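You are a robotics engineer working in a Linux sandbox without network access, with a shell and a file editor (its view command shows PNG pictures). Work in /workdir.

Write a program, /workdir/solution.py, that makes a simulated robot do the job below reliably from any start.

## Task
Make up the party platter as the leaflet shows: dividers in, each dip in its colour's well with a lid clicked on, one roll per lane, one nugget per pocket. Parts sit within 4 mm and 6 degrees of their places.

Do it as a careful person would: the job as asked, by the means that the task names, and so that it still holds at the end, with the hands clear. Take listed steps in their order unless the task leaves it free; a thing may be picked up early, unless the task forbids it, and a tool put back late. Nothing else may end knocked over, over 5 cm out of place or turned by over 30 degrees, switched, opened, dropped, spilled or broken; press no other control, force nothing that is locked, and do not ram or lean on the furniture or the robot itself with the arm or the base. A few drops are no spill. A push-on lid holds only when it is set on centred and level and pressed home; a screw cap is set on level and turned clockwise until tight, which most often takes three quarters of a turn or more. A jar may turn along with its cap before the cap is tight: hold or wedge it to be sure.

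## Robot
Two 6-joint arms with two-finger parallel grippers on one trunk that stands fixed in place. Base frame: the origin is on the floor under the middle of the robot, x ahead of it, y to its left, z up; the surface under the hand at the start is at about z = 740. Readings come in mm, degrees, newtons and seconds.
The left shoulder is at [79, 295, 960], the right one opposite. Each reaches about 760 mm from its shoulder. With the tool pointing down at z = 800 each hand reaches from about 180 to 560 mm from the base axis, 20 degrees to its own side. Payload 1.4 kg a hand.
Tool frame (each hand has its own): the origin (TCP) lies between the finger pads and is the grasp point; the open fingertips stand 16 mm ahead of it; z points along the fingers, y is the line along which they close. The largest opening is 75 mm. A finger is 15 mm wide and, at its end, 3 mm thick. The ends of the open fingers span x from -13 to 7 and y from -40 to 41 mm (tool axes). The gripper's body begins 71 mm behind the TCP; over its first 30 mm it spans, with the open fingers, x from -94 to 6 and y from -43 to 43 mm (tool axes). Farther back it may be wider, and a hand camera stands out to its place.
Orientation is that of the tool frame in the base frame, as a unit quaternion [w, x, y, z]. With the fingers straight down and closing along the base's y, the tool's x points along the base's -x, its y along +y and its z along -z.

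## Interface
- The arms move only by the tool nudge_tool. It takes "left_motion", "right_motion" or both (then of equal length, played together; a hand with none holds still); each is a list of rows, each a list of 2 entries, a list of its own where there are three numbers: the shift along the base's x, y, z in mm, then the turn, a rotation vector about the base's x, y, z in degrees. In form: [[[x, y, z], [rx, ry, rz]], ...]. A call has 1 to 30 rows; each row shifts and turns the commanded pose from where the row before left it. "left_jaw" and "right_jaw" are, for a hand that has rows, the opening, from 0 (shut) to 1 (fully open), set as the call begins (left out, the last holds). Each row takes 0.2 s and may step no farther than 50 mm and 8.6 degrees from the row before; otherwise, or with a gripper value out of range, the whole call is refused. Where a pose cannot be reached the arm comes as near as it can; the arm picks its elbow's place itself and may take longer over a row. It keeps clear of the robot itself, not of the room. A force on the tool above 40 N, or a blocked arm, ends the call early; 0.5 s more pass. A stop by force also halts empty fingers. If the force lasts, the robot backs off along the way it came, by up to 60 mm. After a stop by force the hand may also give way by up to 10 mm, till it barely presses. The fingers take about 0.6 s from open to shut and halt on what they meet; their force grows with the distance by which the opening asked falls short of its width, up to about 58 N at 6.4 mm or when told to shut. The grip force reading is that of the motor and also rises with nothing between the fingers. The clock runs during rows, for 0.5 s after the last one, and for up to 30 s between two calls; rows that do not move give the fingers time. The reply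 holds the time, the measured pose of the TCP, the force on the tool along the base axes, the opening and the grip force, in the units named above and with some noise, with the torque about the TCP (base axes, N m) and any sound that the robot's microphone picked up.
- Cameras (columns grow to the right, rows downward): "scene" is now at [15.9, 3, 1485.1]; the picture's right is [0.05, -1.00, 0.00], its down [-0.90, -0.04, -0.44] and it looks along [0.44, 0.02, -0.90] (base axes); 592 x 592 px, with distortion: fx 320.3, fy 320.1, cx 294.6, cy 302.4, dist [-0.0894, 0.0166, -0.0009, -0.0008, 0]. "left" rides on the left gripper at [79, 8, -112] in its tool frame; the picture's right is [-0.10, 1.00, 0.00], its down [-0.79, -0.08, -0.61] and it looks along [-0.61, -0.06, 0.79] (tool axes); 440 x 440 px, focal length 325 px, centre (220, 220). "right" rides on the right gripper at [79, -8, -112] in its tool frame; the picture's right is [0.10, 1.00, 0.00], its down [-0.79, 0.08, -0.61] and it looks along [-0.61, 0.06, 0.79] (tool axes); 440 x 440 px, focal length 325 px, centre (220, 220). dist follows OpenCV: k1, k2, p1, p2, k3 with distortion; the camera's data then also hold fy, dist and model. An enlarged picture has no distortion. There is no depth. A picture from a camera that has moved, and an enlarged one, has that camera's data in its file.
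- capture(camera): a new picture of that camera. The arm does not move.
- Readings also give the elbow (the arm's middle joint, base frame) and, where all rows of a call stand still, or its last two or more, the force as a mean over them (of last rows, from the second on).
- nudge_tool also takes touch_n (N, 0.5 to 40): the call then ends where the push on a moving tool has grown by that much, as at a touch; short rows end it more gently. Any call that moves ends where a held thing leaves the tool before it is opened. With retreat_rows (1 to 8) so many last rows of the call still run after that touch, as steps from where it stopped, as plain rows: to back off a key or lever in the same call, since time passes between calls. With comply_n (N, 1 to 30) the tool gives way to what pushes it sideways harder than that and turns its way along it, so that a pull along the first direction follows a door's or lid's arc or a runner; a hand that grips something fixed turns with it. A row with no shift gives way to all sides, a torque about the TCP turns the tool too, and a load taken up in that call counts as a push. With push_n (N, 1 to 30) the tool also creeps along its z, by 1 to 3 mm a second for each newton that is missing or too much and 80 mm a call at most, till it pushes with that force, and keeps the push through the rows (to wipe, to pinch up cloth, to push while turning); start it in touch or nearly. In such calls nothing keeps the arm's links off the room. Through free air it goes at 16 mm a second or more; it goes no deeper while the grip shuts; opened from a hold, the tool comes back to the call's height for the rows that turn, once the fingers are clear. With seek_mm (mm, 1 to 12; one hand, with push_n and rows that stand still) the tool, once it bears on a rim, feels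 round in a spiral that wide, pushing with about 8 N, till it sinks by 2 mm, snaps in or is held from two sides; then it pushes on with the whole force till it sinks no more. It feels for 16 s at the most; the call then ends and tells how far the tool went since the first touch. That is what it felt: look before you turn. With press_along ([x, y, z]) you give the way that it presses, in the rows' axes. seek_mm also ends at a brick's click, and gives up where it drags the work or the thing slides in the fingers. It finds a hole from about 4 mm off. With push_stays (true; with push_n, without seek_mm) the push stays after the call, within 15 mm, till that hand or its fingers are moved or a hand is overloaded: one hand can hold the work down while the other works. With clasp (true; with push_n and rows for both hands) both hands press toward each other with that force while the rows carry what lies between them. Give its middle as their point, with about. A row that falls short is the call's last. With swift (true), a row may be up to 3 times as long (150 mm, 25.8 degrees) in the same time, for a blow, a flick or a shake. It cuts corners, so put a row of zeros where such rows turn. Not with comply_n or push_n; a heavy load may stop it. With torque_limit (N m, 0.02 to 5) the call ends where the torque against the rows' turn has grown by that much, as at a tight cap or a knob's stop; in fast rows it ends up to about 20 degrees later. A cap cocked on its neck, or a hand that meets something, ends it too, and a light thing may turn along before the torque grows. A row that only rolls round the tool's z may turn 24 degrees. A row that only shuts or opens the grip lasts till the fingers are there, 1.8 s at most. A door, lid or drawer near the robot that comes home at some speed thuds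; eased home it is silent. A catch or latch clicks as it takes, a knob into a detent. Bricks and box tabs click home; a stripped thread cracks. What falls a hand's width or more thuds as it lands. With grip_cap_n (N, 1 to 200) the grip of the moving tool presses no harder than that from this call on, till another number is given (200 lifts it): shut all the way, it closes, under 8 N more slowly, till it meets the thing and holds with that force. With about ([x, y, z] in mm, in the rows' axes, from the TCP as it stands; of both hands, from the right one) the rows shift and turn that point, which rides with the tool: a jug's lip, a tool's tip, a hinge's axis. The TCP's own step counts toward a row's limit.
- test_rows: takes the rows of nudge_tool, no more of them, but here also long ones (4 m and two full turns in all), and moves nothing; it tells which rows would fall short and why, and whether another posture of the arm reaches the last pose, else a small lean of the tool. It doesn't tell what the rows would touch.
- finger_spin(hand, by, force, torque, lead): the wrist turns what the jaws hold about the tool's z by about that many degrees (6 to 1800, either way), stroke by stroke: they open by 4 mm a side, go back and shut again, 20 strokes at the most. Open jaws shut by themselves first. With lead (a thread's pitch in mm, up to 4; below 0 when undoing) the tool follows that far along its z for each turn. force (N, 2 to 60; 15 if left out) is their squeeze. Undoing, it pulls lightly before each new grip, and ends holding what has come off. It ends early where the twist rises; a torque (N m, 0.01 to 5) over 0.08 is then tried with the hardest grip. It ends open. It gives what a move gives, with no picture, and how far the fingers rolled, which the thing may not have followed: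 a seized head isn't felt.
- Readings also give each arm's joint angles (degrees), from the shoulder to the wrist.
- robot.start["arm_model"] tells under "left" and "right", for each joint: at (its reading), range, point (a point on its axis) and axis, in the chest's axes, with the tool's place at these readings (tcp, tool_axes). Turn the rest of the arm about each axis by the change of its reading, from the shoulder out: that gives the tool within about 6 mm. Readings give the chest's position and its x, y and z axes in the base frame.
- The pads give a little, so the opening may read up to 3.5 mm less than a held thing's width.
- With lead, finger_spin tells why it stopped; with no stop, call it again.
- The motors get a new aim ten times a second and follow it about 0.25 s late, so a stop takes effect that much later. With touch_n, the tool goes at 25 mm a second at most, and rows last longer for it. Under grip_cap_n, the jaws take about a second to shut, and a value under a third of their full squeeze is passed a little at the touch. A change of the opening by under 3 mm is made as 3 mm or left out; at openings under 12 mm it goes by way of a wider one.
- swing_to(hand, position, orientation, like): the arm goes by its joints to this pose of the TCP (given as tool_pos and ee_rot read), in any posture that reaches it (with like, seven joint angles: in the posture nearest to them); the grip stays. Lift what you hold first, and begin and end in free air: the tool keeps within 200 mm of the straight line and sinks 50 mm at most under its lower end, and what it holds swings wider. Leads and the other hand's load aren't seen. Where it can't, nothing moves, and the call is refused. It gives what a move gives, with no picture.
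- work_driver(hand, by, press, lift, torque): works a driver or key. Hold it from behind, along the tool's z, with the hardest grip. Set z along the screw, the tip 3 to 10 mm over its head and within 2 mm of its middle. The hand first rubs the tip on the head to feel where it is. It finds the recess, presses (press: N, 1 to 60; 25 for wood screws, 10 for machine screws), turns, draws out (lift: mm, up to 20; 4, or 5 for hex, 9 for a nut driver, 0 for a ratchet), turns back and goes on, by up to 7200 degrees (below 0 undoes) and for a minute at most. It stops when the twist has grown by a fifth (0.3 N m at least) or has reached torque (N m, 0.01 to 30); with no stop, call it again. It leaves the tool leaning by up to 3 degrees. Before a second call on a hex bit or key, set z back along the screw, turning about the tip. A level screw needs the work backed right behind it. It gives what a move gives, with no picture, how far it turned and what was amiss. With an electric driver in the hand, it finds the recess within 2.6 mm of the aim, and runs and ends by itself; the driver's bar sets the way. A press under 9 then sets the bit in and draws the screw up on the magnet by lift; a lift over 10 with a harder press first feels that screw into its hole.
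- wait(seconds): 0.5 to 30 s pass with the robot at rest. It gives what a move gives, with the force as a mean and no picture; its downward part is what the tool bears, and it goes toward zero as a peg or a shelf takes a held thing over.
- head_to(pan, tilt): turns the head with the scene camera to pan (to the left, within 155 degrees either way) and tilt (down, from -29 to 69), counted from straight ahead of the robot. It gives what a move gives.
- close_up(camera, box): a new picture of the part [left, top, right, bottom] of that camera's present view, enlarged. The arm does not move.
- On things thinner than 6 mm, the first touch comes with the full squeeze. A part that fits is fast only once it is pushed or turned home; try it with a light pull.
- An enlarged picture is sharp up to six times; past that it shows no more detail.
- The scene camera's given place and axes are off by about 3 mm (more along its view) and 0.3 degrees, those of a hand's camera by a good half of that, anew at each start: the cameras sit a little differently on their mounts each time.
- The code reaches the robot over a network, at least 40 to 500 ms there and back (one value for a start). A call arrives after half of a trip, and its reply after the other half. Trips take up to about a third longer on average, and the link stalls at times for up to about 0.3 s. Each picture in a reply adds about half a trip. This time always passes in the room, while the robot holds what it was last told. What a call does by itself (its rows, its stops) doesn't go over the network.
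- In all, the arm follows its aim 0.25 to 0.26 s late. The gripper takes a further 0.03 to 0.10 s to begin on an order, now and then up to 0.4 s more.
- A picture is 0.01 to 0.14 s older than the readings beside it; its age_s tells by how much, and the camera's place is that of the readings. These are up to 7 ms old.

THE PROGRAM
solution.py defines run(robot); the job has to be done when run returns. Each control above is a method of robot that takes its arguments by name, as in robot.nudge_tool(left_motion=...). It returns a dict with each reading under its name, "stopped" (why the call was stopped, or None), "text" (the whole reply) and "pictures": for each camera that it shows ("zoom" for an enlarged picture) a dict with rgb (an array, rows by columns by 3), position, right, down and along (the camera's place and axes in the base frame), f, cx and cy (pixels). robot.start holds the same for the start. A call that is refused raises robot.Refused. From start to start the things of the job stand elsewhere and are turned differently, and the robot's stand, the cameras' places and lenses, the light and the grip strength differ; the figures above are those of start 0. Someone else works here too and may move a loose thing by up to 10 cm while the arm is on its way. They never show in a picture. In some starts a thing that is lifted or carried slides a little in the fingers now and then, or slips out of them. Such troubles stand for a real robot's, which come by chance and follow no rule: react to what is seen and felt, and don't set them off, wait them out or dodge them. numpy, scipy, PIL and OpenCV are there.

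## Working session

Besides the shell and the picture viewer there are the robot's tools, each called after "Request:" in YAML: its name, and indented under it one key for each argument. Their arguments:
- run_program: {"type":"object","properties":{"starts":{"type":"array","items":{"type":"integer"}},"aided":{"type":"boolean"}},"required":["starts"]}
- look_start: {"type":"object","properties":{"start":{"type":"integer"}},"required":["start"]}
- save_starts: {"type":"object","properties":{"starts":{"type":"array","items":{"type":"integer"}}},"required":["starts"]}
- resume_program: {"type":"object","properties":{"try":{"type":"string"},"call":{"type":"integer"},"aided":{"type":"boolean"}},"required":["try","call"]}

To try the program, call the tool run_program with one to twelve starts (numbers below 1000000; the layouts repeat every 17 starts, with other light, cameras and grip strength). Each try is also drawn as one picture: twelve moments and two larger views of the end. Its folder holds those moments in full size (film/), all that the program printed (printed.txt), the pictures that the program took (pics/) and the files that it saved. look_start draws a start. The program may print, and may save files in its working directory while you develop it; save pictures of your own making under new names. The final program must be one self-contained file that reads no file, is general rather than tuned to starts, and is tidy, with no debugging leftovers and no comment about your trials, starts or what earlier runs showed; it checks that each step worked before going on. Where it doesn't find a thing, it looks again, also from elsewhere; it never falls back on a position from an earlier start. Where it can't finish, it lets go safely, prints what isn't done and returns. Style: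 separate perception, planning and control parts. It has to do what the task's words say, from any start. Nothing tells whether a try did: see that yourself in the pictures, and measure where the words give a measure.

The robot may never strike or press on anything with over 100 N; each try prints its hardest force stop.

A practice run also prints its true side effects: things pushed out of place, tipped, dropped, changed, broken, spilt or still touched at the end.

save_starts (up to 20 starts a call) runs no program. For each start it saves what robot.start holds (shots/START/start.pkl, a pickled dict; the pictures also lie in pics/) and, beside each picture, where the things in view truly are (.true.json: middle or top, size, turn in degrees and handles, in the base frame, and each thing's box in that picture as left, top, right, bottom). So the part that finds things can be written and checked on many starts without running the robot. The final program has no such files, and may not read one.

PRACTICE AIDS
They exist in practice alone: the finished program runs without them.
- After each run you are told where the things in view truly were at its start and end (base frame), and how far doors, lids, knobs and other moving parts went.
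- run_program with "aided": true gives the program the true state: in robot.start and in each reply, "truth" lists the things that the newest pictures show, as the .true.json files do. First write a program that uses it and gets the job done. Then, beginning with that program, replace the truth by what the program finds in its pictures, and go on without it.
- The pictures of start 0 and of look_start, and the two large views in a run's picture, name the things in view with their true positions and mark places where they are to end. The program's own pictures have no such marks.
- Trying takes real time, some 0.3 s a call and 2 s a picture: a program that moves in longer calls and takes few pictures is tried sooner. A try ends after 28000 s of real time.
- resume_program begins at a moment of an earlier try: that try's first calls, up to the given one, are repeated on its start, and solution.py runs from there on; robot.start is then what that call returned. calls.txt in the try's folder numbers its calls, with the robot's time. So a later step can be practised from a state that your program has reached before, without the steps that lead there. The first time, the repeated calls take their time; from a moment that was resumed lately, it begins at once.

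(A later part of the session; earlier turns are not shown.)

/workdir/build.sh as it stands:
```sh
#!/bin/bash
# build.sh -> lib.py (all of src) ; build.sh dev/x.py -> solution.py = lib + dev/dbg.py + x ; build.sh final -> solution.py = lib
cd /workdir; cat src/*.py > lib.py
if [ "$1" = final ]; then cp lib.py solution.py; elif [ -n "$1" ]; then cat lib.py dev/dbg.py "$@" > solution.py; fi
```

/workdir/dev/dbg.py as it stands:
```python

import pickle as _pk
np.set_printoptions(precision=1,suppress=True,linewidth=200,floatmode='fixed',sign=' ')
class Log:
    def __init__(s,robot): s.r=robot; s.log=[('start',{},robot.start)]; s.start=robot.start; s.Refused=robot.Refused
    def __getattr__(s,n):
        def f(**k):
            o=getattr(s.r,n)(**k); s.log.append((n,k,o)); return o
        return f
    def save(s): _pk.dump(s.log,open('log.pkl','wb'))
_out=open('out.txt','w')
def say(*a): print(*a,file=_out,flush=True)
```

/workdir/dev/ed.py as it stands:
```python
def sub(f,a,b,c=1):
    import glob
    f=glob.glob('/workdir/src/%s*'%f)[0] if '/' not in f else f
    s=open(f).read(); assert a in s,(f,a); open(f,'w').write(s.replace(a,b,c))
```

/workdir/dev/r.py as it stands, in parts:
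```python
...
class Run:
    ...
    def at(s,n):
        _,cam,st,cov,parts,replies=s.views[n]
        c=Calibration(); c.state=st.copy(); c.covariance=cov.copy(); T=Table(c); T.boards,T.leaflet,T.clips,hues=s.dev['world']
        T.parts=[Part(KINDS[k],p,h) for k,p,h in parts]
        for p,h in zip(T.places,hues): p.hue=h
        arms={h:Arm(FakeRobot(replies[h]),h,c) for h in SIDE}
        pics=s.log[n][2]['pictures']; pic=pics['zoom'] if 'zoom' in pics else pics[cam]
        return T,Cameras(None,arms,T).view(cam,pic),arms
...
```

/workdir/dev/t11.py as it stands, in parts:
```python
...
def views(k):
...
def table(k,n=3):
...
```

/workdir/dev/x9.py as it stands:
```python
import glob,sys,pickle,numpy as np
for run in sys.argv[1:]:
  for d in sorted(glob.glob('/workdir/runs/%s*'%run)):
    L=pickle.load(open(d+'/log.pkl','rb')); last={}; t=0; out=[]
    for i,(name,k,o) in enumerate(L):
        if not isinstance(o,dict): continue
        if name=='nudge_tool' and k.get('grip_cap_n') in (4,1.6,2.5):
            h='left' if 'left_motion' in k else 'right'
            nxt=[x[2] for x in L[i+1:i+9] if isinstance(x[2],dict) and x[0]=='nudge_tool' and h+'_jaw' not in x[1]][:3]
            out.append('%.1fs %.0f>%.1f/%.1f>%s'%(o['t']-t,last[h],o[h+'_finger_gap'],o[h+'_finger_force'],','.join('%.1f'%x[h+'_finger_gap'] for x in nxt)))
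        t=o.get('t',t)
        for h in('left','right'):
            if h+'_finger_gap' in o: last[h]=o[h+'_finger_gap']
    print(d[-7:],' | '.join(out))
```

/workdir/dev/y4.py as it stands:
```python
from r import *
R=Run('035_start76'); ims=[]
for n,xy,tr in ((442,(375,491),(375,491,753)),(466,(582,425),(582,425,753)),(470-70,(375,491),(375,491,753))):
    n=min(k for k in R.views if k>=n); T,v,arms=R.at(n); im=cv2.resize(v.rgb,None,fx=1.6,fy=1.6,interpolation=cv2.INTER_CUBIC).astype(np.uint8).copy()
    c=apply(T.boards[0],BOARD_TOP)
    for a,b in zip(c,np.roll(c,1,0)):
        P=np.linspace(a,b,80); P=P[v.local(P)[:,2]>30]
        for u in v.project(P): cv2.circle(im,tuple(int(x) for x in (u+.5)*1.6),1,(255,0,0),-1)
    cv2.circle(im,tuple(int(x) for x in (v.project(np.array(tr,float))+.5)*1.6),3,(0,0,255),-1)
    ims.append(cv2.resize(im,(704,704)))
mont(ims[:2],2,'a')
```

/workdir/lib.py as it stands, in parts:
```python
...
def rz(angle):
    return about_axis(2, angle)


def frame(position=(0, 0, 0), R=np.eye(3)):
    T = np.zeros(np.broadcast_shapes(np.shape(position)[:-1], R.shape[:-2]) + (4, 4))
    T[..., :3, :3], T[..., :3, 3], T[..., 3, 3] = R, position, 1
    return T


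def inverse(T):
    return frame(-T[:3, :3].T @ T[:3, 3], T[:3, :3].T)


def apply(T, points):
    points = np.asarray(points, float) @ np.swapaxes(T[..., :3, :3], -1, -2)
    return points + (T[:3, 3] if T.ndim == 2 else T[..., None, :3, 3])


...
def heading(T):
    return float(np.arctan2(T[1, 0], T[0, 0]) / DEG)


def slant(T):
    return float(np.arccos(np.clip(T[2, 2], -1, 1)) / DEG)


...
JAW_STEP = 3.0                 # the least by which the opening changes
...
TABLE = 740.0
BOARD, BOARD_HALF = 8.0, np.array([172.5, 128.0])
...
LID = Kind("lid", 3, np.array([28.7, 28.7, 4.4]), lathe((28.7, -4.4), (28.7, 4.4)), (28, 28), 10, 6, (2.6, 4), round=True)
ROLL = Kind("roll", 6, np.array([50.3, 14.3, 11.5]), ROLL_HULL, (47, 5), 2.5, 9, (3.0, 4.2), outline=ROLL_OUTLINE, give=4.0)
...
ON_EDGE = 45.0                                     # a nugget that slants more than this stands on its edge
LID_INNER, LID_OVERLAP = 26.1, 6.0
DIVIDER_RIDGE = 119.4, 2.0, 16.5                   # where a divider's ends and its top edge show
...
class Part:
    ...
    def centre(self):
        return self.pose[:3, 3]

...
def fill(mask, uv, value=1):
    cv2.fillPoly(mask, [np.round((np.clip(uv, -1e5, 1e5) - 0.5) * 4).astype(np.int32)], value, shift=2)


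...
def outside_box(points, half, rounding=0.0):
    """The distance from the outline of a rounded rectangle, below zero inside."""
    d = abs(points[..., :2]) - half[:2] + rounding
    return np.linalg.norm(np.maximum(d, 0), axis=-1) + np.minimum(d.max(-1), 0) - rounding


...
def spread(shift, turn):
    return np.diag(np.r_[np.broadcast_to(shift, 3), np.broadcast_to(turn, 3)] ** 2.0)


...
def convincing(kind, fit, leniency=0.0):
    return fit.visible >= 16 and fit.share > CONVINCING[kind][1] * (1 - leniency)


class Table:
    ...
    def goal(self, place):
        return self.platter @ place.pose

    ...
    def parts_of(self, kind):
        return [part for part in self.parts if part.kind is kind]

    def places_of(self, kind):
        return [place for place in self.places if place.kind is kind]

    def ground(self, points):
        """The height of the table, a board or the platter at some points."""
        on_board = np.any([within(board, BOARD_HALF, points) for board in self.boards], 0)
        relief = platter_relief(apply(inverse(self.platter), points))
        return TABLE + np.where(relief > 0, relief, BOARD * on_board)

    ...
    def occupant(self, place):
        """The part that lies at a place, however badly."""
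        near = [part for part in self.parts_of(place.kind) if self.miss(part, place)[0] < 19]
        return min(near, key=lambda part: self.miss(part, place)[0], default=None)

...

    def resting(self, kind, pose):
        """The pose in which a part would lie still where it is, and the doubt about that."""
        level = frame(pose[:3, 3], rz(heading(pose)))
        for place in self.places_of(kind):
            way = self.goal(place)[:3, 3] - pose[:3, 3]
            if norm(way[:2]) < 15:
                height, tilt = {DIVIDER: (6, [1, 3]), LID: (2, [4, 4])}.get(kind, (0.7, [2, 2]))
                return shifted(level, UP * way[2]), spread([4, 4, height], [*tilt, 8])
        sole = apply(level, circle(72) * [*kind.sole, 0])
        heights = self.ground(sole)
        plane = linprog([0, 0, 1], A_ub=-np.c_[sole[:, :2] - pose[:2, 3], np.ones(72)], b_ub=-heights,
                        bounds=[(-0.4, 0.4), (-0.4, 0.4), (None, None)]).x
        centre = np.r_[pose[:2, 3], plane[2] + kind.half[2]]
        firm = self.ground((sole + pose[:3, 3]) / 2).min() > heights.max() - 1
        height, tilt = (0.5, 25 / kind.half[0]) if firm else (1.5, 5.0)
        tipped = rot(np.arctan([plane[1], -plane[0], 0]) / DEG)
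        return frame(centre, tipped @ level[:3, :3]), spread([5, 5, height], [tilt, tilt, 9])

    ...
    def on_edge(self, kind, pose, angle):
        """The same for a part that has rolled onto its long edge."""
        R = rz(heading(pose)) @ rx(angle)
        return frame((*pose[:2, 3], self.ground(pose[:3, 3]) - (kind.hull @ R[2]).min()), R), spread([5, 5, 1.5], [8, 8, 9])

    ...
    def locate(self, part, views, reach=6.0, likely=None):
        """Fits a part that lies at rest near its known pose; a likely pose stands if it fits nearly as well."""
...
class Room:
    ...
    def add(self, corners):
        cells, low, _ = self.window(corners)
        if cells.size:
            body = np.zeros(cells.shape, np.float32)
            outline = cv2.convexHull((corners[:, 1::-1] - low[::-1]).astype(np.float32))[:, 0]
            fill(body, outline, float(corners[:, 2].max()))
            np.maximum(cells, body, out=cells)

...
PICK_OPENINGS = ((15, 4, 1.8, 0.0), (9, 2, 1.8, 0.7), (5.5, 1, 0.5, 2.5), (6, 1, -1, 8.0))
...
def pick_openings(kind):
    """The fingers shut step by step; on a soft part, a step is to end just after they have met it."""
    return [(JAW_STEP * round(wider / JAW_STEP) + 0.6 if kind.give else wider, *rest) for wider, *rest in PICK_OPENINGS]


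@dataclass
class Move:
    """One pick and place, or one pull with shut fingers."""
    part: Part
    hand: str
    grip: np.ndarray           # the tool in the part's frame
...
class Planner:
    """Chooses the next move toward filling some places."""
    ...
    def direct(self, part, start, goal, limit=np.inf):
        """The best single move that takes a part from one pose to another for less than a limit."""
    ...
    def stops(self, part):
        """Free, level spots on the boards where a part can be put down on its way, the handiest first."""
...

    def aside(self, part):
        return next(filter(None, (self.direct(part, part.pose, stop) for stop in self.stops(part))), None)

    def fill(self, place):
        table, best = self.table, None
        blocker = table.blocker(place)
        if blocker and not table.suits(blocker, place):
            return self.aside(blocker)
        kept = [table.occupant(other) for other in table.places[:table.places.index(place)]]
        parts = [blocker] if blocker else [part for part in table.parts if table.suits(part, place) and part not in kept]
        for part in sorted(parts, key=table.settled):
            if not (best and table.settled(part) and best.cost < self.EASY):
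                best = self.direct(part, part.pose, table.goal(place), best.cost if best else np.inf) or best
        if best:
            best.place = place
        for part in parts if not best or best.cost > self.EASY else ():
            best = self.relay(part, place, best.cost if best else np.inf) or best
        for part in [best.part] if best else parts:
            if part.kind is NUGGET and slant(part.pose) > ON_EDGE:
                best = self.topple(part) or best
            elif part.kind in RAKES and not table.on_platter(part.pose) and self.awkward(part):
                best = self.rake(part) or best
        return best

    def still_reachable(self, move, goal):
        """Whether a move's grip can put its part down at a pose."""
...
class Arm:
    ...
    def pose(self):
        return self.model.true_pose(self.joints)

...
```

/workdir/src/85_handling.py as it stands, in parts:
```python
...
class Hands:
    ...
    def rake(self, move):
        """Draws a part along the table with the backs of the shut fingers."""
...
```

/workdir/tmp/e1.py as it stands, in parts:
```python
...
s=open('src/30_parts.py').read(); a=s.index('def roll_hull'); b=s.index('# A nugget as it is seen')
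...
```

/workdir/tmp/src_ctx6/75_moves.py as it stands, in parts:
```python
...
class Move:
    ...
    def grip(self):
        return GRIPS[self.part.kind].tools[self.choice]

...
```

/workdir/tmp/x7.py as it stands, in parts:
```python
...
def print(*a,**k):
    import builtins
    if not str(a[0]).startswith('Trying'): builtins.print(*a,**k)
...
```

```bash
cd /workdir; ls -d runs/*start8 runs/*start25 runs/*start42 runs/*start59 runs/*start76 2>/dev/null; for r in $(ls -d runs/*start8 runs/*start59 runs/*start76); do echo $r; grep -A7 -E "MOVE . roll\((37.,49.|5[78].,42.)\)" $r/out.txt | grep -E "MOVE|shut|held|put|SETB|seen" | cut -c1-170; done; python3 dev/x9.py 027 034 | cut -c1-330
```

```text
runs/007_start8
runs/015_start8
runs/016_start8
runs/017_start8
runs/022_start8
runs/026_start8
runs/034_start59
runs/035_start76
runs/007_start8
runs/015_start8
#1043 t1569 MOVE l roll(582,422)->(341,139) c2.4 y180 t-10 l0 a-2 g28/43/37
  seen [ 2.5  2.9 -0.4  0.7 -0.9 -0.4] (121, 125)
  shut 19.7 6.3
#1056 SETBACK the fingers missed the roll (121, 125)
#1061 t1600 MOVE l roll(374,488)->(341,139) c2.7 y0 t10 l-6 a-2 g28/43/33
  seen [ 1.6  0.9 -0.2  0.6  0.1 -2.3] (111, 120)
#1085 t1636 MOVE l roll(580,422)->(302,139) c3.4 y180 t0 l0 a0 g28/43/33
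  seen [ 4.5  4.1 -0.5  1.9 -0.2  2.0] (116, 124)
  shut 21.8 5.3
  held #1098 [-2.0 -0.3  2.4  1.0 -5.8 -0.7] ('roll', 37, 61) platter (38, 47) gap 21.8
  put #1113 (96, 123) [-0.1 -1.0  0.0] [ 1.0  1.2]
#1113 t1680 MOVE l nugget(429,380)->(478,-102) c2.7 y180 t30 l0 a0 g35/51/45
runs/016_start8
runs/017_start8
runs/022_start8
runs/026_start8
#442 t930 MOVE l roll(579,424)->(301,139) c6.2 y180 t0 l6 a0 g28/33/33
  seen #444 [ 1.8  3.4 -0.0 -0.9 -0.1 -0.2] (119, 124) ERR [-0.6  2.9 -1.4] yaw 1 tilt 30
  shut 20.6 6.2
  held #456 [-5.5 -0.2 -0.6  0.1  0.4 -0.5] ('roll', 63, 70) platter (53, 56) ERR [-0.8 -3.3 -0.2] yaw 1 tilt 29
  put #466 (115, 120) [-3.0  2.0 -0.3] [ 3.6  2.0] ERR [ 0.4 -1.7 -0.8] yaw -0 tilt 3
runs/034_start59
#455 t990 MOVE l roll(376,490)->(341,139) c2.5 y0 t0 l-6 a0 g28/43/33
  seen #458 [-3.8  2.1 -0.3  0.2  1.3  0.9] (122, 126) ERR [-2.6  0.5 -1.6] yaw -0 tilt 24
  shut 17.1 14.4
#468 SETBACK the fingers missed the roll (122, 126)
#473 t1028 MOVE l roll(374,486)->(341,139) c2.9 y0 t0 l-6 a0 g28/43/33
  seen #475 [-1.6  4.2  0.1  0.1 -0.1 -1.3] (80, 124) ERR [-2.1  0.5  0.6] yaw -1 tilt 1
#511 t1118 MOVE l roll(372,490)->(341,139) c2.9 y0 t-10 l0 a2 g28/44/37
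#514 SETBACK the roll is not where it was (37, 125)
#528 t1169 MOVE l roll(373,490)->(341,139) c2.8 y0 t0 l-6 a0 g28/43/33
  seen #530 [-1.0  1.0  0.0  0.1  0.0 -0.0] (82, 124) ERR [-3.7  1.9  0.6] yaw -0 tilt 1
  shut 19.8 4.4
#540 SETBACK the fingers missed the roll (82, 124)
#545 t1202 MOVE l roll(373,490)->(341,139) c2.7 y0 t0 l-6 a0 g28/43/33
  seen #547 [ 0.1  1.9  0.1  0.1  0.4 -0.1] (117, 124) ERR [-2.2 -0.6  0.5] yaw -1 tilt 5
  shut 22.1 1.7
  held #559 [-1.1  0.1 -0.2 -0.1  0.3  0.7] ('roll', 51, 51) platter (28, 32) ERR [ 0.7 -2.4  2.5] yaw -1 tilt 5
  put #569 (104, 125) [ 1.0  1.3  0.2] [ 1.6  3.2] ERR [ 0.1 -0.2  0.7] yaw 0 tilt 5
#569 t1253 MOVE l roll(582,423)->(301,139) c6.1 y180 t0 l6 a0 g28/34/33
  seen #571 [-0.7  3.9  0.2 -2.2 -0.9 -1.0] (113, 126) ERR [-0.4  2.3 -1.3] yaw 1 tilt 30
  shut 15.6 1.6
#584 SETBACK the fingers missed the roll (113, 126)
#589 t1294 MOVE l roll(582,425)->(301,139) c8.2 y180 t0 l0 a-14 g28/44/33
  seen #591 [ 1.7  0.3  0.1 -0.2 -0.0 -0.6] (112, 118) ERR [ 2.2  0.6 -1.4] yaw -0 tilt 23
  shut 0.0 17.4
#602 SETBACK the fingers missed the roll (112, 118)
#607 t1335 MOVE l roll(583,424)->(301,139) c8.6 y180 t-10 l0 a-17 g28/35/33
  seen #609 [ 2.1  1.8  0.3  0.3 -0.0 -0.2] (126, 129) ERR [ 1.9  0.5 -0.6] yaw -0 tilt 2
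  shut 25.1 1.9
#620 SETBACK the left arm was stopped: stopped in row 13 (left hand): the held thing left the tool; the commanded pose is now the measured one (126, 129)
  held #622 [ 1.1 -6.0 -0.3  0.5 -0.2 -0.6] ('roll', 37, 68) platter (263, 264) 
#626 t1376 MOVE l roll(342,141)->(341,139) c2.2 y0 t0 l0 a0 g28/38/37
runs/035_start76
#439 t993 MOVE l roll(372,490)->(339,139) c3.0 y0 t0 l0 a0 g28/44/33
  seen #442 [ 1.4  2.5  0.6  0.2  0.7  0.8] (119, 124) ERR [-0.9  2.4 -1.4] yaw 0 tilt 24
  shut 20.9 6.2
  held #453 [-1.6  0.4 -0.6 -0.0  0.2 -0.9] ('roll', 53, 54) platter (40, 43) ERR [-1.6 -0.4  0.7] yaw 1 tilt 26
  put #464 (108, 123) [-2.5 -1.0  0.0] [ 2.7  1.7] ERR [-0.8 -0.3  0.5] yaw 0 tilt 2
#464 t1050 MOVE l roll(580,424)->(300,139) c7.0 y180 t0 l6 a15 g28/34/33
  seen #466 [ 2.5  3.1  0.7 -1.9 -0.6 -1.3] (117, 121) ERR [ 0.5  2.9 -1.3] yaw 0 tilt 30
  shut 22.3 2.5
  held #481 [-4.2  0.3 -0.2 -0.0  0.3 -0.4] ('roll', 55, 58) platter (35, 35) ERR [-2.0  0.1  2.8] yaw -0 tilt 34
  put #491 (114, 119) [-4.0 -2.4  0.0] [ 4.6  2.0] ERR [-1.6 -0.7 -0.5] yaw 1 tilt 13
#491 SETBACK no roll is found that can be put in (114, 119)
start19 3.4s 43>22.6/6.3>22.6,22.6,22.6 | 3.8s 42>25.2/2.6>25.2,25.2,25.2 | 3.6s 43>22.9/6.3>22.9,22.9,22.9 | 3.8s 43>22.7/7.1>22.7,22.7,22.7 | 3.8s 43>22.6/6.6>22.6,22.6,22.6 | 3.9s 42>24.4/3.1>24.4,24.4,24.4
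start20 3.4s 43>23.0/6.0>23.0,23.0,23.0 | 3.4s 43>23.0/6.7>23.0,23.0,23.0 | 3.2s 37>24.9/2.9>24.9,24.9,24.9 | 3.7s 43>22.7/7.0>22.7,22.4,22.4 | 3.1s 38>23.0/6.3>23.0,23.0,23.0 | 3.7s 43>22.7/7.4>22.7,22.7,22.7 | 3.5s 43>24.6/3.2>24.6,24.6,24.6 | 3.0s 34>22.7/6.0>22.7,22.7,22.7 | 3.4s 43>24.4/2.7>24.4,24.4,24.4 | 3.4s 43>23.2/6.2
start21 3.2s 43>22.7/6.1>22.7,22.7,22.7 | 3.4s 43>23.7/4.8>23.7,23.7,23.7 | 3.4s 43>24.6/3.2>24.6,24.6,24.6 | 3.6s 43>22.7/7.0>22.7,22.7,22.7 | 3.5s 43>22.2/5.4>22.2,22.2,22.2 | 3.2s 37>21.8/5.8>21.8,21.8,21.8 | 3.4s 43>24.6/3.5>24.6,24.6,24.6 | 2.9s 32>22.7/4.5>22.7,22.7,22.7 | 2.8s 33>22.7/4.9>22.7,22.7,22.7
start23 3.2s 43>22.8/6.8>22.8,23.0,23.0 | 3.6s 43>22.6/6.5>22.6,22.6,22.6 | 3.6s 43>21.7/5.1>21.7,21.7,21.7 | 3.4s 43>24.9/3.5>24.9,24.9,24.9 | 3.2s 43>22.4/5.7>22.4,22.4,22.4 | 3.4s 43>23.0/5.6>23.0,23.0,23.0 | 3.2s 37>23.0/6.1>23.0,23.0,23.0
start24 3.3s 42>23.6/5.0>23.6,23.6,23.6 | 3.4s 43>23.6/4.8>23.6,23.6,23.6 | 3.6s 43>22.4/7.1>22.4,22.4,22.4 | 3.4s 42>23.6/5.1>23.6,23.6,23.6 | 3.6s 43>22.6/6.5>22.6,22.6,22.6 | 3.3s 43>21.9/6.3>21.9,21.9,21.9 | 3.0s 33>21.8/5.7>21.8,21.8,21.8 | 3.5s 34>17.9/5.7>17.9,17.9,17.9
start26 3.4s 43>23.1/5.3>23.1,23.1,23.1 | 3.6s 43>22.8/5.6>22.8,22.8,22.8 | 3.6s 43>24.8/3.2>24.8,24.8,24.8 | 3.2s 43>22.8/6.5>22.8,22.8,22.8 | 3.6s 43>22.0/5.7>22.0,22.0,22.0 | 3.3s 43>22.8/6.6>22.8,22.8,22.8
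start27 3.7s 43>22.5/6.0>22.5,22.5,22.5 | 3.6s 43>24.6/3.5>24.6,24.6,24.6 | 3.6s 43>22.3/6.3>22.3,22.3,22.3 | 3.5s 44>23.0/6.0>23.0,23.0,23.0 | 3.7s 43>24.8/2.9>24.8,24.8,24.8 | 3.1s 34>24.8/2.8>24.8,24.8,24.8 | 3.5s 43>24.6/2.9>24.6,24.6,24.6 | 3.5s 43>23.7/5.2>23.7,23.7,23.7
start28 3.5s 43>23.9/5.4>23.9,23.9,23.9 | 3.3s 43>22.7/5.6>22.7,22.7,22.7 | 3.5s 43>22.7/6.2>22.7,22.7,22.7 | 3.5s 43>23.7/4.4>23.7,23.7,23.7 | 3.1s 37>22.3/5.8>22.3,22.3,22.3 | 3.5s 43>22.9/6.0>22.9,22.9,22.9 | 3.5s 43>24.8/3.2>24.8,24.8,24.8
start32 3.6s 43>22.7/6.4>22.7,22.7,22.7 | 3.4s 43>23.8/4.5>23.8,23.8,23.8 | 3.6s 43>22.7/5.9>22.7,22.7,22.7 | 3.2s 37>22.3/5.7>22.3,22.3,22.3 | 3.6s 43>23.0/5.1>23.0,23.0,23.0 | 3.3s 43>25.0/2.7>25.0,25.0,25.0 | 2.8s 33>23.4/4.5>23.4,23.4,23.4 | 3.4s 43>22.9/5.0>22.9,22.9,22.9
start34 3.2s 43>22.6/7.4>22.6,22.6,22.6 | 3.4s 42>22.3/7.2>22.3,22.3,22.3 | 3.8s 43>23.0/6.4>23.0,23.0,23.0 | 3.7s 43>22.6/6.2>22.6,22.6,22.6 | 3.7s 42>22.3/7.0>22.3,22.3,22.3 | 3.2s 37>22.0/7.5>22.0,22.0,22.0 | 3.0s 34>21.7/6.4>21.7,21.7,21.7 | 3.4s 43>24.4/3.0>24.4,24.5,24.5 | 2.6s 34>22.4/7.1>22.4,22.4,22.4
start52 3.6s 44>26.0/1.9>26.0,26.0,26.0 | 3.4s 44>24.6/3.1>24.6,24.6,24.6 | 3.4s 44>26.0/1.9>26.0,26.0,26.0 | 3.4s 44>26.4/1.3>26.4,26.4,26.4 | 2.8s 34>24.2/4.0>24.2,24.4,24.2 | 3.4s 44>24.8/3.2>24.8,24.8,24.8 | 3.0s 35>25.2/1.9>25.4,25.4,25.4 | 3.5s 44>25.8/1.6>25.8,25.8,25.8
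start53 3.4s 44>26.2/1.4>26.2,26.2,26.2 | 3.6s 44>26.4/2.2>26.4,26.4,26.4 | 3.2s 35>26.5/1.0>26.5,26.5,26.5 | 3.5s 44>26.2/1.3>26.2,26.2,26.2 | 3.4s 44>24.7/3.6>24.7,24.7,24.7 | 3.4s 44>24.5/3.8>24.5,24.5,24.5 | 3.6s 43>24.0/3.5>24.0,24.0,24.0
start54 3.6s 44>26.6/1.1>26.6,26.6,26.6 | 2.8s 35>24.2/3.1>24.2,24.2,24.2 | 3.4s 44>26.4/1.8>26.4,26.4,26.4 | 2.8s 35>26.2/1.8>26.2,26.2,26.2 | 3.4s 44>24.7/3.2>24.7,24.7,24.7 | 3.0s 38>26.2/2.0>26.2,26.2,26.2 | 3.4s 44>26.4/2.0>26.4,26.4,26.4 | 2.8s 35>26.2/1.4>26.2,26.2,26.2 | 3.6s 44>25.9/2.2>25.9,25.9,25.9 | 2.8s 35>26.2/2.2
start55 3.4s 44>24.7/2.6>24.7,24.7,24.7 | 2.8s 35>24.5/3.2>24.5,24.5,24.5 | 3.6s 44>26.0/1.9>26.0,26.0,26.0 | 3.4s 44>24.7/3.1>24.7,24.7,24.7 | 3.6s 44>26.2/1.7>26.2,26.2,26.2 | 2.9s 38>24.8/3.1>24.8,24.8,24.8 | 3.4s 44>24.7/3.3>24.7,24.7,24.7 | 3.4s 44>24.5/3.2>24.5,24.5,24.5
start56 3.6s 44>26.0/1.8>26.0,26.0,26.0 | 3.8s 44>26.3/1.0>26.3,26.3,26.3 | 3.6s 44>25.8/2.0>25.8,25.8,25.8 | 3.6s 44>24.4/2.6>24.4,24.4,24.4 | 3.6s 43>24.1/3.1>24.1,24.1,24.1 | 3.9s 44>26.3/1.3>26.3,26.3,26.3
start57 3.7s 44>25.9/2.3>25.9,25.9,25.9 | 3.7s 44>26.3/1.5>26.3,26.3,26.3 | 3.8s 44>26.6/1.2>26.6,26.6,26.6 | 3.9s 44>25.9/1.6>25.9,25.9,25.9 | 3.6s 44>24.8/3.9>24.8,24.8,24.8 | 3.6s 44>24.4/3.5>24.4,24.4,24.4 | 3.0s 36>25.9/1.8>25.9,25.9,25.9 | 3.0s 35>24.8/3.3>24.8,24.8,24.8
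start58 3.7s 44>26.4/1.4>26.4,26.4,26.4 | 3.6s 44>25.8/1.9>25.8,25.8,25.8 | 3.5s 44>26.2/1.4>26.2,26.2,26.2 | 3.9s 44>26.4/1.4>26.4,26.4,26.4 | 3.1s 38>25.8/1.8>25.8,25.8,25.8 | 3.5s 44>24.6/3.6>24.6,24.6,24.6 | 3.5s 44>24.4/3.8>24.4,24.4,24.4 | 2.7s 34>25.6/2.0>0.0,0.0,0.0 | 2.9s 35>25.6/2.5>25.4,25.4,25.4 | 3.1s 34>25.8/1.3>0.
start59 3.5s 44>24.4/3.3>24.4,24.4,24.4 | 3.7s 44>26.6/1.4>26.6,26.6,26.6 | 3.6s 44>24.4/3.9>24.4,24.4,24.4 | 3.4s 44>25.9/1.9>25.9,25.9,25.9 | 4.2s 44>17.1/14.4>43.9,43.9 | 3.9s 44>22.1/1.0>0.0,0.0,0.0 | 3.9s 44>19.8/4.4>43.8,43.8 | 3.9s 44>22.1/1.7>22.1,22.1,22.1 | 3.4s 35>15.6/1.6>34.6,34.6 | 5.2s 44>0.0/17.4>43.8,43.8 | 3.1s
start60 3.5s 44>24.8/3.0>24.8,24.8,24.8 | 3.5s 44>24.7/3.7>24.7,24.7,24.7 | 3.6s 44>24.5/4.2>24.5,24.5,24.5 | 3.5s 44>25.0/3.5>25.0,25.0,25.0 | 2.9s 35>24.7/3.4>24.7,24.7,24.7 | 3.6s 44>24.5/3.4>24.5,24.5,24.5 | 3.5s 43>24.1/4.1>24.1,24.1,24.1
start61 3.5s 44>24.4/3.8>24.4,24.4,24.4 | 3.6s 44>25.8/2.1>25.8,25.8,25.8 | 3.5s 44>24.6/2.9>24.6,24.6,24.6 | 3.6s 44>26.0/1.8>26.0,26.0,26.0 | 3.2s 35>26.2/2.3>26.2,26.2,26.2 | 3.6s 44>24.8/3.2>24.8,24.8,24.8 | 3.6s 44>24.6/3.1>24.6,24.6,24.6
```

```bash
cd /workdir/dev; python3 y4.py; python3 - <<'E'
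from r import *
R=Run('035_start76')
for n in (442,466):
    n=min(k for k in R.views if k>=n); T,v,arms=R.at(n)
    print([ (t['centre'],t['yaw'],t['tilt']) for t in R.log[n][2]['truth'] if 'roll' in t['name']])
    for p in T.parts_of(ROLL): print(p.centre.round(1),round(heading(p.pose)), apply(inverse(T.boards[0]),p.centre[None]).round(1))
print(T.boards[0].round(2))
E
```

```text
[([459.0, 140.0, 758.0], -89.0, 2), ([420.0, 139.0, 758.0], -90.0, 2), ([497.0, 140.0, 758.0], -90.0, 2), ([375.0, 491.0, 753.0], 0.0, 24), ([380.0, 139.0, 758.0], 89.0, 2), ([582.0, 425.0, 753.0], -90.0, 30)]
[ 580.0  424.8  751.0] 92 [[ 188.0   77.8   11.0]]
[ 496.1  139.4  757.6] 90 [[ 104.1 -207.6   17.6]]
[ 379.0  139.9  757.4] 89 [[ -13.0 -207.1   17.4]]
[ 418.9  137.4  757.4] 89 [[  26.9 -209.6   17.4]]
[ 458.2  138.6  757.4] 90 [[  66.2 -208.4   17.4]]
[ 372.7  490.9  751.0] 0 [[-19.3 143.9  11.0]]
[([459.0, 140.0, 758.0], -89.0, 2), ([420.0, 139.0, 758.0], -90.0, 2), ([497.0, 140.0, 758.0], -90.0, 2), ([338.0, 139.0, 757.0], -91.0, 2), ([380.0, 139.0, 758.0], 89.0, 2), ([582.0, 425.0, 753.0], -90.0, 30)]
[ 580.0  424.8  751.0] 92 [[ 188.0   77.8   11.0]]
[ 496.2  139.6  757.6] 90 [[ 104.2 -207.4   17.6]]
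[ 379.0  140.1  757.4] 89 [[ -13.0 -206.9   17.4]]
[ 419.0  137.6  757.4] 90 [[  27.0 -209.4   17.4]]
[ 458.2  138.8  757.4] 90 [[  66.2 -208.2   17.4]]
[ 337.2  138.7  757.5] -91 [[ -54.8 -208.3   17.5]]
[[   1.0    0.0    0.0  392.0]
 [   0.0    1.0    0.0  347.0]
 [   0.0    0.0    1.0  740.0]
 [   0.0    0.0    0.0    1.0]]
```

View /workdir/tmp/a.png

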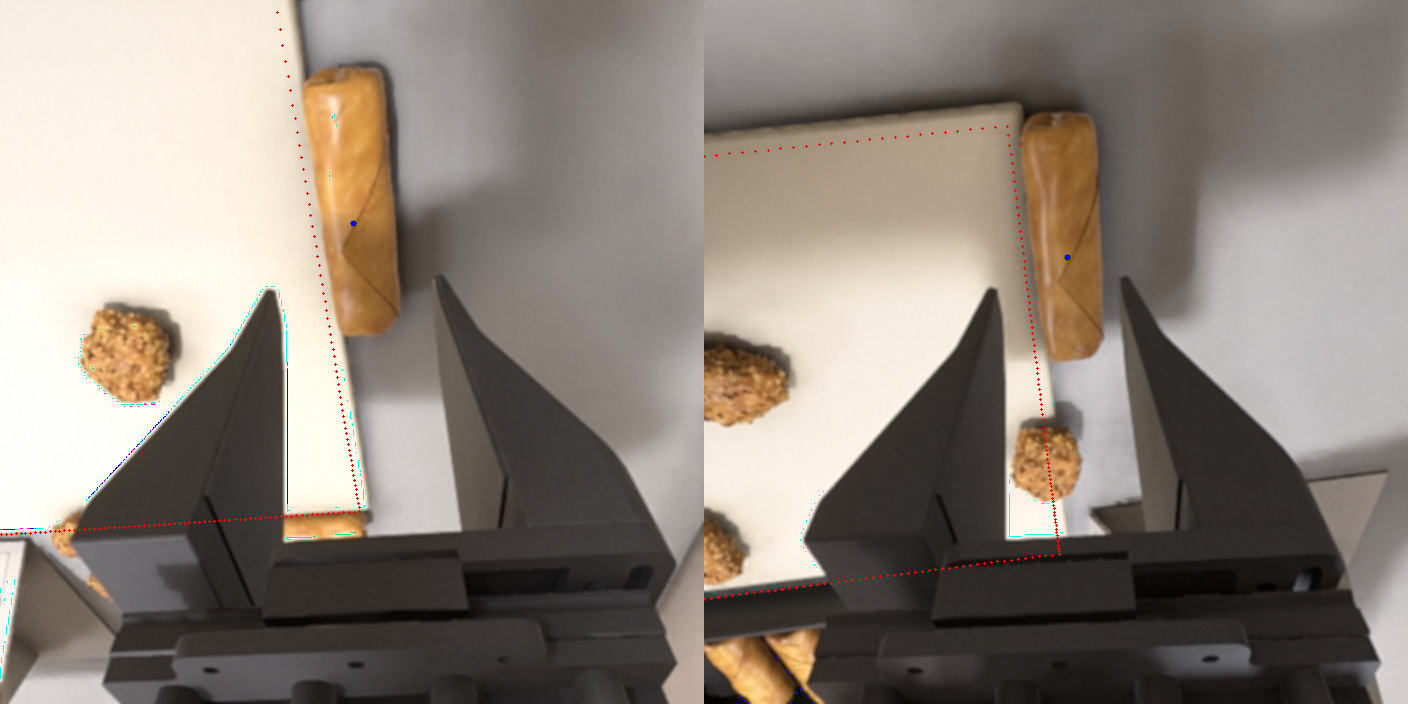

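```bash
cd /workdir/dev; cat > y7.py <<'E'
from r import *
import glob
seen=set()
for d in sorted(glob.glob('/workdir/runs/02[2567]*')+glob.glob('/workdir/runs/03[45]*')):
    try: R=Run(d.split('/')[-1])
    except Exception: continue
    k=int(d.split('start')[1])%17; out={}
    for n in sorted(R.views)[20:]:
        _,cam,st,cov,parts,replies=R.views[n]; b=R.dev['world'][0][0]
        for name,p,h in parts:
            if name!='roll' or p[2,3]>758.5 or p[1,3]<b[1,3]-150: continue
            q=inverse(b)@p; pts=apply(q,np.array([(x,0,0) for x in (-40,-20,0,20,40)],float)); dist=outside_box(pts,BOARD_HALF)
            if -10<dist[2]<30: out.setdefault(tuple((p[:2,3]/40).round()),set()).add((tuple(dist.round()),round(p[2,3]),round(slant(p))))
    for key,v in out.items(): print(k,d[-11:],[40*int(x) for x in key],[([int(x) for x in a],b,c) for a,b,c in sorted(v)][:3])
E
python3 y7.py | sort -n | cut -c1-200
```

```text
0 /025_start0 [160, 400] [([-7, -6, -6, -1, 19], 758, 2), ([-6, -6, -6, -3, 17], 758, 3)]
6 /025_start6 [520, 440] [([41, 24, 8, -8, -20], 758, 9), ([41, 25, 9, -8, -21], 757, 9)]
6 /025_start6 [520, 480] [([43, 26, 10, -6, -17], 757, 9)]
9 /025_start9 [280, 440] [([15, 15, 15, 15, 15], 751, 0), ([15, 15, 15, 15, 15], 751, 1), ([16, 16, 16, 16, 16], 752, 1)]Traceback (most recent call last):
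  File "/workdir/dev/y7.py", line 7, in <module>
    k=int(d.split('start')[1])%17; out={}
      ~~~^^^^^^^^^^^^^^^^^^^^^
ValueError: invalid literal for int() with base 10: 'b'
```

```bash
cd /workdir/dev; sed -i "s/k=int(d.split('start')\[1\])%17/k=int(__import__('re').match(r'\\\\d*',d.split('start')[1])[0] or 0)%17/" y7.py; python3 y7.py | sort -n | cut -c1-200; grep -A8 -hE "MOVE . roll\((29.|30.),44.\)" ../runs/0[23]*/out.txt | grep -E "MOVE|shut|held|put|SETB|seen" | cut -c1-170
```

```text
0 /025_start0 [160, 400] [([-7, -6, -6, -1, 19], 758, 2), ([-6, -6, -6, -3, 17], 758, 3)]
0 /026_starta [600, 480] [([-21, -5, 12, 30, 50], 757, 12), ([-19, -7, 10, 29, 49], 758, 12), ([-18, -7, 10, 29, 49], 758, 12)]
0 /026_startd [560, 480] [([30, 24, 19, 18, 31], 751, 0)]
0 027_start34 [160, 400] [([-6, -7, -7, -2, 18], 758, 2)]
0 035_start68 [160, 400] [([-7, -6, -6, -4, 16], 758, 9), ([-5, -5, -6, -3, 17], 758, 9)]
4 027_start21 [520, 480] [([56, 40, 25, 9, -6], 755, 15), ([56, 41, 25, 9, -6], 755, 15), ([56, 41, 25, 10, -6], 755, 15)]
4 034_start55 [520, 480] [([55, 40, 25, 10, -6], 756, 12), ([55, 40, 25, 10, -5], 756, 12), ([56, 40, 25, 10, -5], 756, 12)]
6 /025_start6 [520, 440] [([41, 24, 8, -8, -20], 758, 9), ([41, 25, 9, -8, -21], 757, 9)]
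6 /025_start6 [520, 480] [([43, 26, 10, -6, -17], 757, 9)]
6 027_start23 [520, 480] [([43, 26, 10, -7, -20], 757, 10), ([43, 26, 10, -6, -21], 757, 10), ([43, 27, 10, -6, -21], 757, 10)]
6 034_start57 [520, 440] [([42, 26, 9, -7, -22], 758, 11), ([42, 26, 9, -7, -22], 758, 12)]
6 034_start57 [520, 480] [([41, 25, 8, -8, -21], 758, 12), ([41, 25, 8, -8, -16], 758, 13), ([42, 25, 9, -8, -22], 758, 12)]
7 027_start24 [640, 320] [([49, 32, 14, -3, -20], 756, 10), ([49, 32, 15, -3, -20], 756, 10), ([50, 32, 15, -2, -20], 757, 10)]
7 034_start58 [640, 320] [([51, 34, 16, -1, -18], 756, 8), ([52, 35, 17, 0, -17], 757, 8)]
7 035_start75 [640, 320] [([50, 33, 16, -2, -19], 756, 8), ([50, 33, 16, -1, -19], 756, 8), ([51, 34, 17, 0, -18], 757, 8)]
8 /026_start8 [360, 480] [([14, 14, 14, 14, 14], 752, 0), ([15, 15, 15, 15, 16], 752, 0)]
8 /026_start8 [560, 440] [([14, 14, 14, 14, 13], 752, 1)]
8 /026_start8 [600, 440] [([15, 15, 15, 15, 14], 752, 0)]
8 034_start59 [360, 480] [([11, 11, 11, 11, 11], 751, 0), ([16, 16, 15, 15, 15], 752, 1), ([16, 16, 16, 15, 15], 751, 1)]
8 034_start59 [600, 400] [([18, 18, 18, 18, 18], 751, 0)]
8 034_start59 [600, 440] [([17, 16, 16, 16, 16], 752, 0), ([17, 17, 17, 16, 16], 752, 0), ([17, 17, 17, 17, 17], 751, 0)]
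8 035_start76 [360, 480] [([16, 16, 16, 16, 16], 751, 0), ([16, 16, 16, 16, 16], 751, 1), ([16, 16, 16, 16, 16], 752, 0)]
8 035_start76 [600, 440] [([16, 16, 16, 15, 15], 751, 1), ([16, 16, 16, 16, 15], 751, 1), ([17, 16, 16, 15, 14], 751, 2)]
9 /025_start9 [280, 440] [([15, 15, 15, 15, 15], 751, 0), ([15, 15, 15, 15, 15], 751, 1), ([16, 16, 16, 16, 16], 752, 1)]
9 027_start26 [280, 440] [([17, 16, 16, 16, 16], 751, 0), ([17, 17, 16, 16, 16], 752, 0), ([17, 17, 17, 16, 16], 752, 0)]
9 034_start60 [280, 440] [([18, 17, 17, 17, 16], 751, 0), ([18, 17, 17, 17, 17], 752, 0), ([18, 18, 18, 17, 17], 751, 0)]
10 027_start27 [600, 480] [([-19, -4, 13, 32, 51], 758, 12), ([-18, -5, 12, 31, 51], 758, 13), ([-17, -6, 12, 31, 51], 758, 13)]
10 034_start61 [600, 480] [([-19, -5, 12, 31, 51], 757, 12), ([-17, -6, 12, 31, 51], 758, 12)]
13 035_start64 [560, 480] [([28, 23, 18, 18, 33], 751, 1), ([28, 23, 18, 19, 33], 751, 2), ([29, 24, 19, 18, 33], 751, 1)]
#941 t2069 MOVE l roll(298,441)->(301,90) c2.5 y0 t0 l-6 a0 g28/43/33
  seen #943 [-1.7  1.8 -0.4 -0.2 -0.1 -0.9] (119, 124) ERR [-2.7  0.3 -0.7] yaw 1 tilt 0
  shut 22.8 6.7
  held #955 [-1.0  0.9 -0.7 -0.0  0.5 -1.1] ('roll', 65, 68) platter (12, 52) ERR [-0.5  0.1 -0.2] yaw 1 tilt 1
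  put #965 (108, 121) [ 0.2 -1.8 -0.3] [ 1.8  3.6] ERR [-0.8 -0.8 -0.8] yaw -0 tilt 2
#965 t1676 MOVE r nugget(361,219)->(477,-150) c5.2 y0 t42 l0 a0 g35/51/45
  seen #969 [-0.7 -3.7  0.4 -0.1  0.4  0.7] (61, 65) ERR [-1.6 -4.4 -0.1] yaw 1 tilt 0
#446 t925 MOVE l roll(297,441)->(301,89) c3.0 y0 t0 l0 a0 g28/43/33
  seen #448 [ 0.6  1.8 -0.2  0.1  0.5  0.3] (119, 125) ERR [-1.0  0.5 -0.6] yaw 1 tilt 0
  shut 22.8 6.6
  held #459 [-2.0  1.4 -0.3 -0.2  0.6 -1.1] ('roll', 67, 73) platter (42, 46) ERR [ 0.3 -2.6 -0.4] yaw 1 tilt 0
  put #469 (117, 123) [-2.0  1.3  0.0] [ 2.4  2.0] ERR [-0.8 -0.1 -0.5] yaw -1 tilt 0
#473 t636 MOVE r nugget(361,219)->(477,-152) c5.3 y0 t42 l0 a0 g35/51/45
#470 t1043 MOVE l roll(297,441)->(301,89) c2.5 y0 t0 l-6 a0 g28/43/33
  seen #472 [ 1.1  1.7  0.1  0.4 -0.2  0.1] (113, 125) ERR [-0.5  0.1 -0.4] yaw 1 tilt 0
  shut 24.1 4.1
  held #484 [ 0.0  1.9 -0.9 -0.3  0.1 -0.9] ('roll', 62, 66) platter (37, 37) ERR [-0.1  0.2  0.0] yaw 1 tilt 0
  put #496 (118, 124) [-1.2 -0.0 -0.1] [ 1.2  0.6] ERR [ 0.2 -0.5 -0.6] yaw 1 tilt 2
```

```bash
cd /workdir; python3 - <<'E'
import sys; sys.path[:0]=['dev']
from ed import *
sub('60','''    def resting(self, kind, pose):
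        """The pose in which a part would lie still where it is, and the doubt about that."""
        level = frame(pose[:3, 3], rz(heading(pose)))
''','''    def board_beside(self, kind, pose):
        """The side, 1 or -1, on which a roll on the table lies along a board's edge; else 0."""
        lines = np.array([[(x, y, 0) for x in range(-40, 41, 20)] for y in (-20, 0, 20)])
        right, under, left = self.ground(apply(frame(pose[:3, 3], rz(heading(pose))), lines)) - TABLE
        return 0 if kind is not ROLL or under.any() else int(np.median(left) == BOARD) - int(np.median(right) == BOARD)

    def resting(self, kind, pose):
        """The pose in which a part would lie still where it is, and the doubt about that."""
        level, side = frame(pose[:3, 3], rz(heading(pose))), self.board_beside(kind, pose)
        if side:
            return self.on_edge(kind, pose, side * ROLL_LEAN / 2)[0], spread([5, 5, 1], [1, 1, 9])
''')
sub('30','''LID_INNER, LID''','''ROLL_LEAN = 28.0                                   # a roll beside a board may lean on it by this much, unseen
LID_INNER, LID''')
sub('75','''                best = self.rake(part) or best
''','''                best = self.rake(part) or best
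            elif table.board_beside(part.kind, part.pose):
                best = self.aside(part) or best
''')
sub('75','''    def aside(self, part):
        return next(filter(None, (self.direct(part, part.pose, stop) for stop in self.stops(part))), None)
''','''    def aside(self, part):
        """The best move that lays a part down on a free spot."""
        best = None
        for stop in self.stops(part):
            best = self.direct(part, part.pose, stop, best.cost if best else np.inf) or best
        return best
''')
sub('75','''    """The fingers shut step by step; on a soft part, a step is to end just after they have met it."""
    return [(JAW_STEP * round(wider / JAW_STEP) + 0.6 if kind.give else wider, *rest) for wider, *rest in PICK_OPENINGS]
''','''    """The fingers shut step by step; on a soft part, a step is to end just after they have met it.

    They also meet it more gently after a longer run-up.
    """
    if not kind.give:
        return PICK_OPENINGS
    return [(JAW_STEP * round(wider / JAW_STEP) + 0.6, margin, headroom, 1.8 * price)
            for wider, margin, headroom, price in PICK_OPENINGS]
''')
E
./build.sh; cd dev; cat > y8.py <<'E'
from r import *
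import time
def desc(m):
    R=m.grip[:3,:3]; lean=np.degrees(np.arcsin(R[2,1])); tilt=np.degrees(np.arctan2(-R[2,0],-R[2,2])); yaw=np.degrees(np.arctan2(-R[0,1],R[1,1]))
    W=m.part.pose@m.grip; tips=apply(W,np.array([(0,s*13,16.) for s in(-1,1)]))
    return '%s %s(%d,%d)->(%d,%d)%s c%.1f y%d t%d l%d a%d g%d/%d/%d worldlean %d tips z %s'%(m.hand[0],m.part.kind.name,*m.part.centre[:2],*m.goal[:2,3],'' if m.place else '*',m.cost,round(yaw),round(tilt),round(lean),m.grip[0,3],m.width,m.pick_gap,m.release_gap,np.degrees(np.arcsin(W[2,1])),tips[:,2].round(1))
for run,ns in (('035_start76',(442,466)),('034_start59',(458,571)),('026_start8',(444,)),('034_start60',(472,)),('027_start26',(448,))):
    R=Run(run)
    for n in ns:
        n=min(k for k in R.views if k>=n); T,v,arms=R.at(n)
        for p in T.parts_of(ROLL):
            if T.board_beside(ROLL,p.pose):
                f=T.locate(p,[v],9)
                if convincing(ROLL,f,.2): print('  fit',(f.pose[:3,3]-p.centre).round(1),f.matched,f.visible,round(slant(f.pose))); p.pose=f.pose
                else: p.pose=T.resting(ROLL,p.pose)[0]
        t=time.time(); place=next(pl for pl in T.places_of(ROLL) if not T.occupant(pl)); m=Planner(T).fill(place); print(run,n,desc(m),'%.1fs'%(time.time()-t))
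E
python3 y8.py
```

```text
  fit [ 3.0  2.7  0.9] 32 33 14
  fit [ 1.4  3.1  0.7] 119 123 14
035_start76 442 l roll(374,493)->(450,250)* c1.0 y0 t0 l0 a0 g28/44/37 worldlean -13 tips z [ 751.9  745.7] 0.5s
  fit [ 3.4  3.4  1.1] 117 121 14
035_start76 466 l roll(583,428)->(425,275)* c13.1 y180 t0 l18 a-29 g28/38/37 worldlean 4 tips z [ 750.4  752.3] 1.0s
  fit [-4.1  2.8 -0.0] 123 126 14
  fit [-1.9  3.3  0.2] 56 65 14
034_start59 458 l roll(372,493)->(450,250)* c1.0 y0 t0 l0 a0 g28/44/37 worldlean -14 tips z [ 751.9  745.6] 0.3s
  fit [ 0.1  4.9  1.2] 117 126 14
034_start59 571 l roll(582,428)->(425,275)* c5.6 y180 t0 l18 a0 g28/44/37 worldlean 3 tips z [ 750.8  752.5] 0.4s
  fit [ 2.8  3.4  0.9] 116 124 14
026_start8 444 l roll(582,427)->(425,275)* c5.5 y180 t0 l18 a0 g28/44/37 worldlean 3 tips z [ 750.7  752.5] 1.1s
  fit [ 0.7  2.4  0.7] 111 125 14
034_start60 472 l roll(298,443)->(350,300)* c1.0 y0 t0 l0 a0 g28/44/37 worldlean -14 tips z [ 752.4  746.1] 0.2s
  fit [ 0.4  2.6  0.5] 118 125 14
027_start26 448 l roll(297,444)->(350,300)* c1.0 y0 t0 l0 a0 g28/44/37 worldlean -14 tips z [ 752.3  746.0] 0.2s
```

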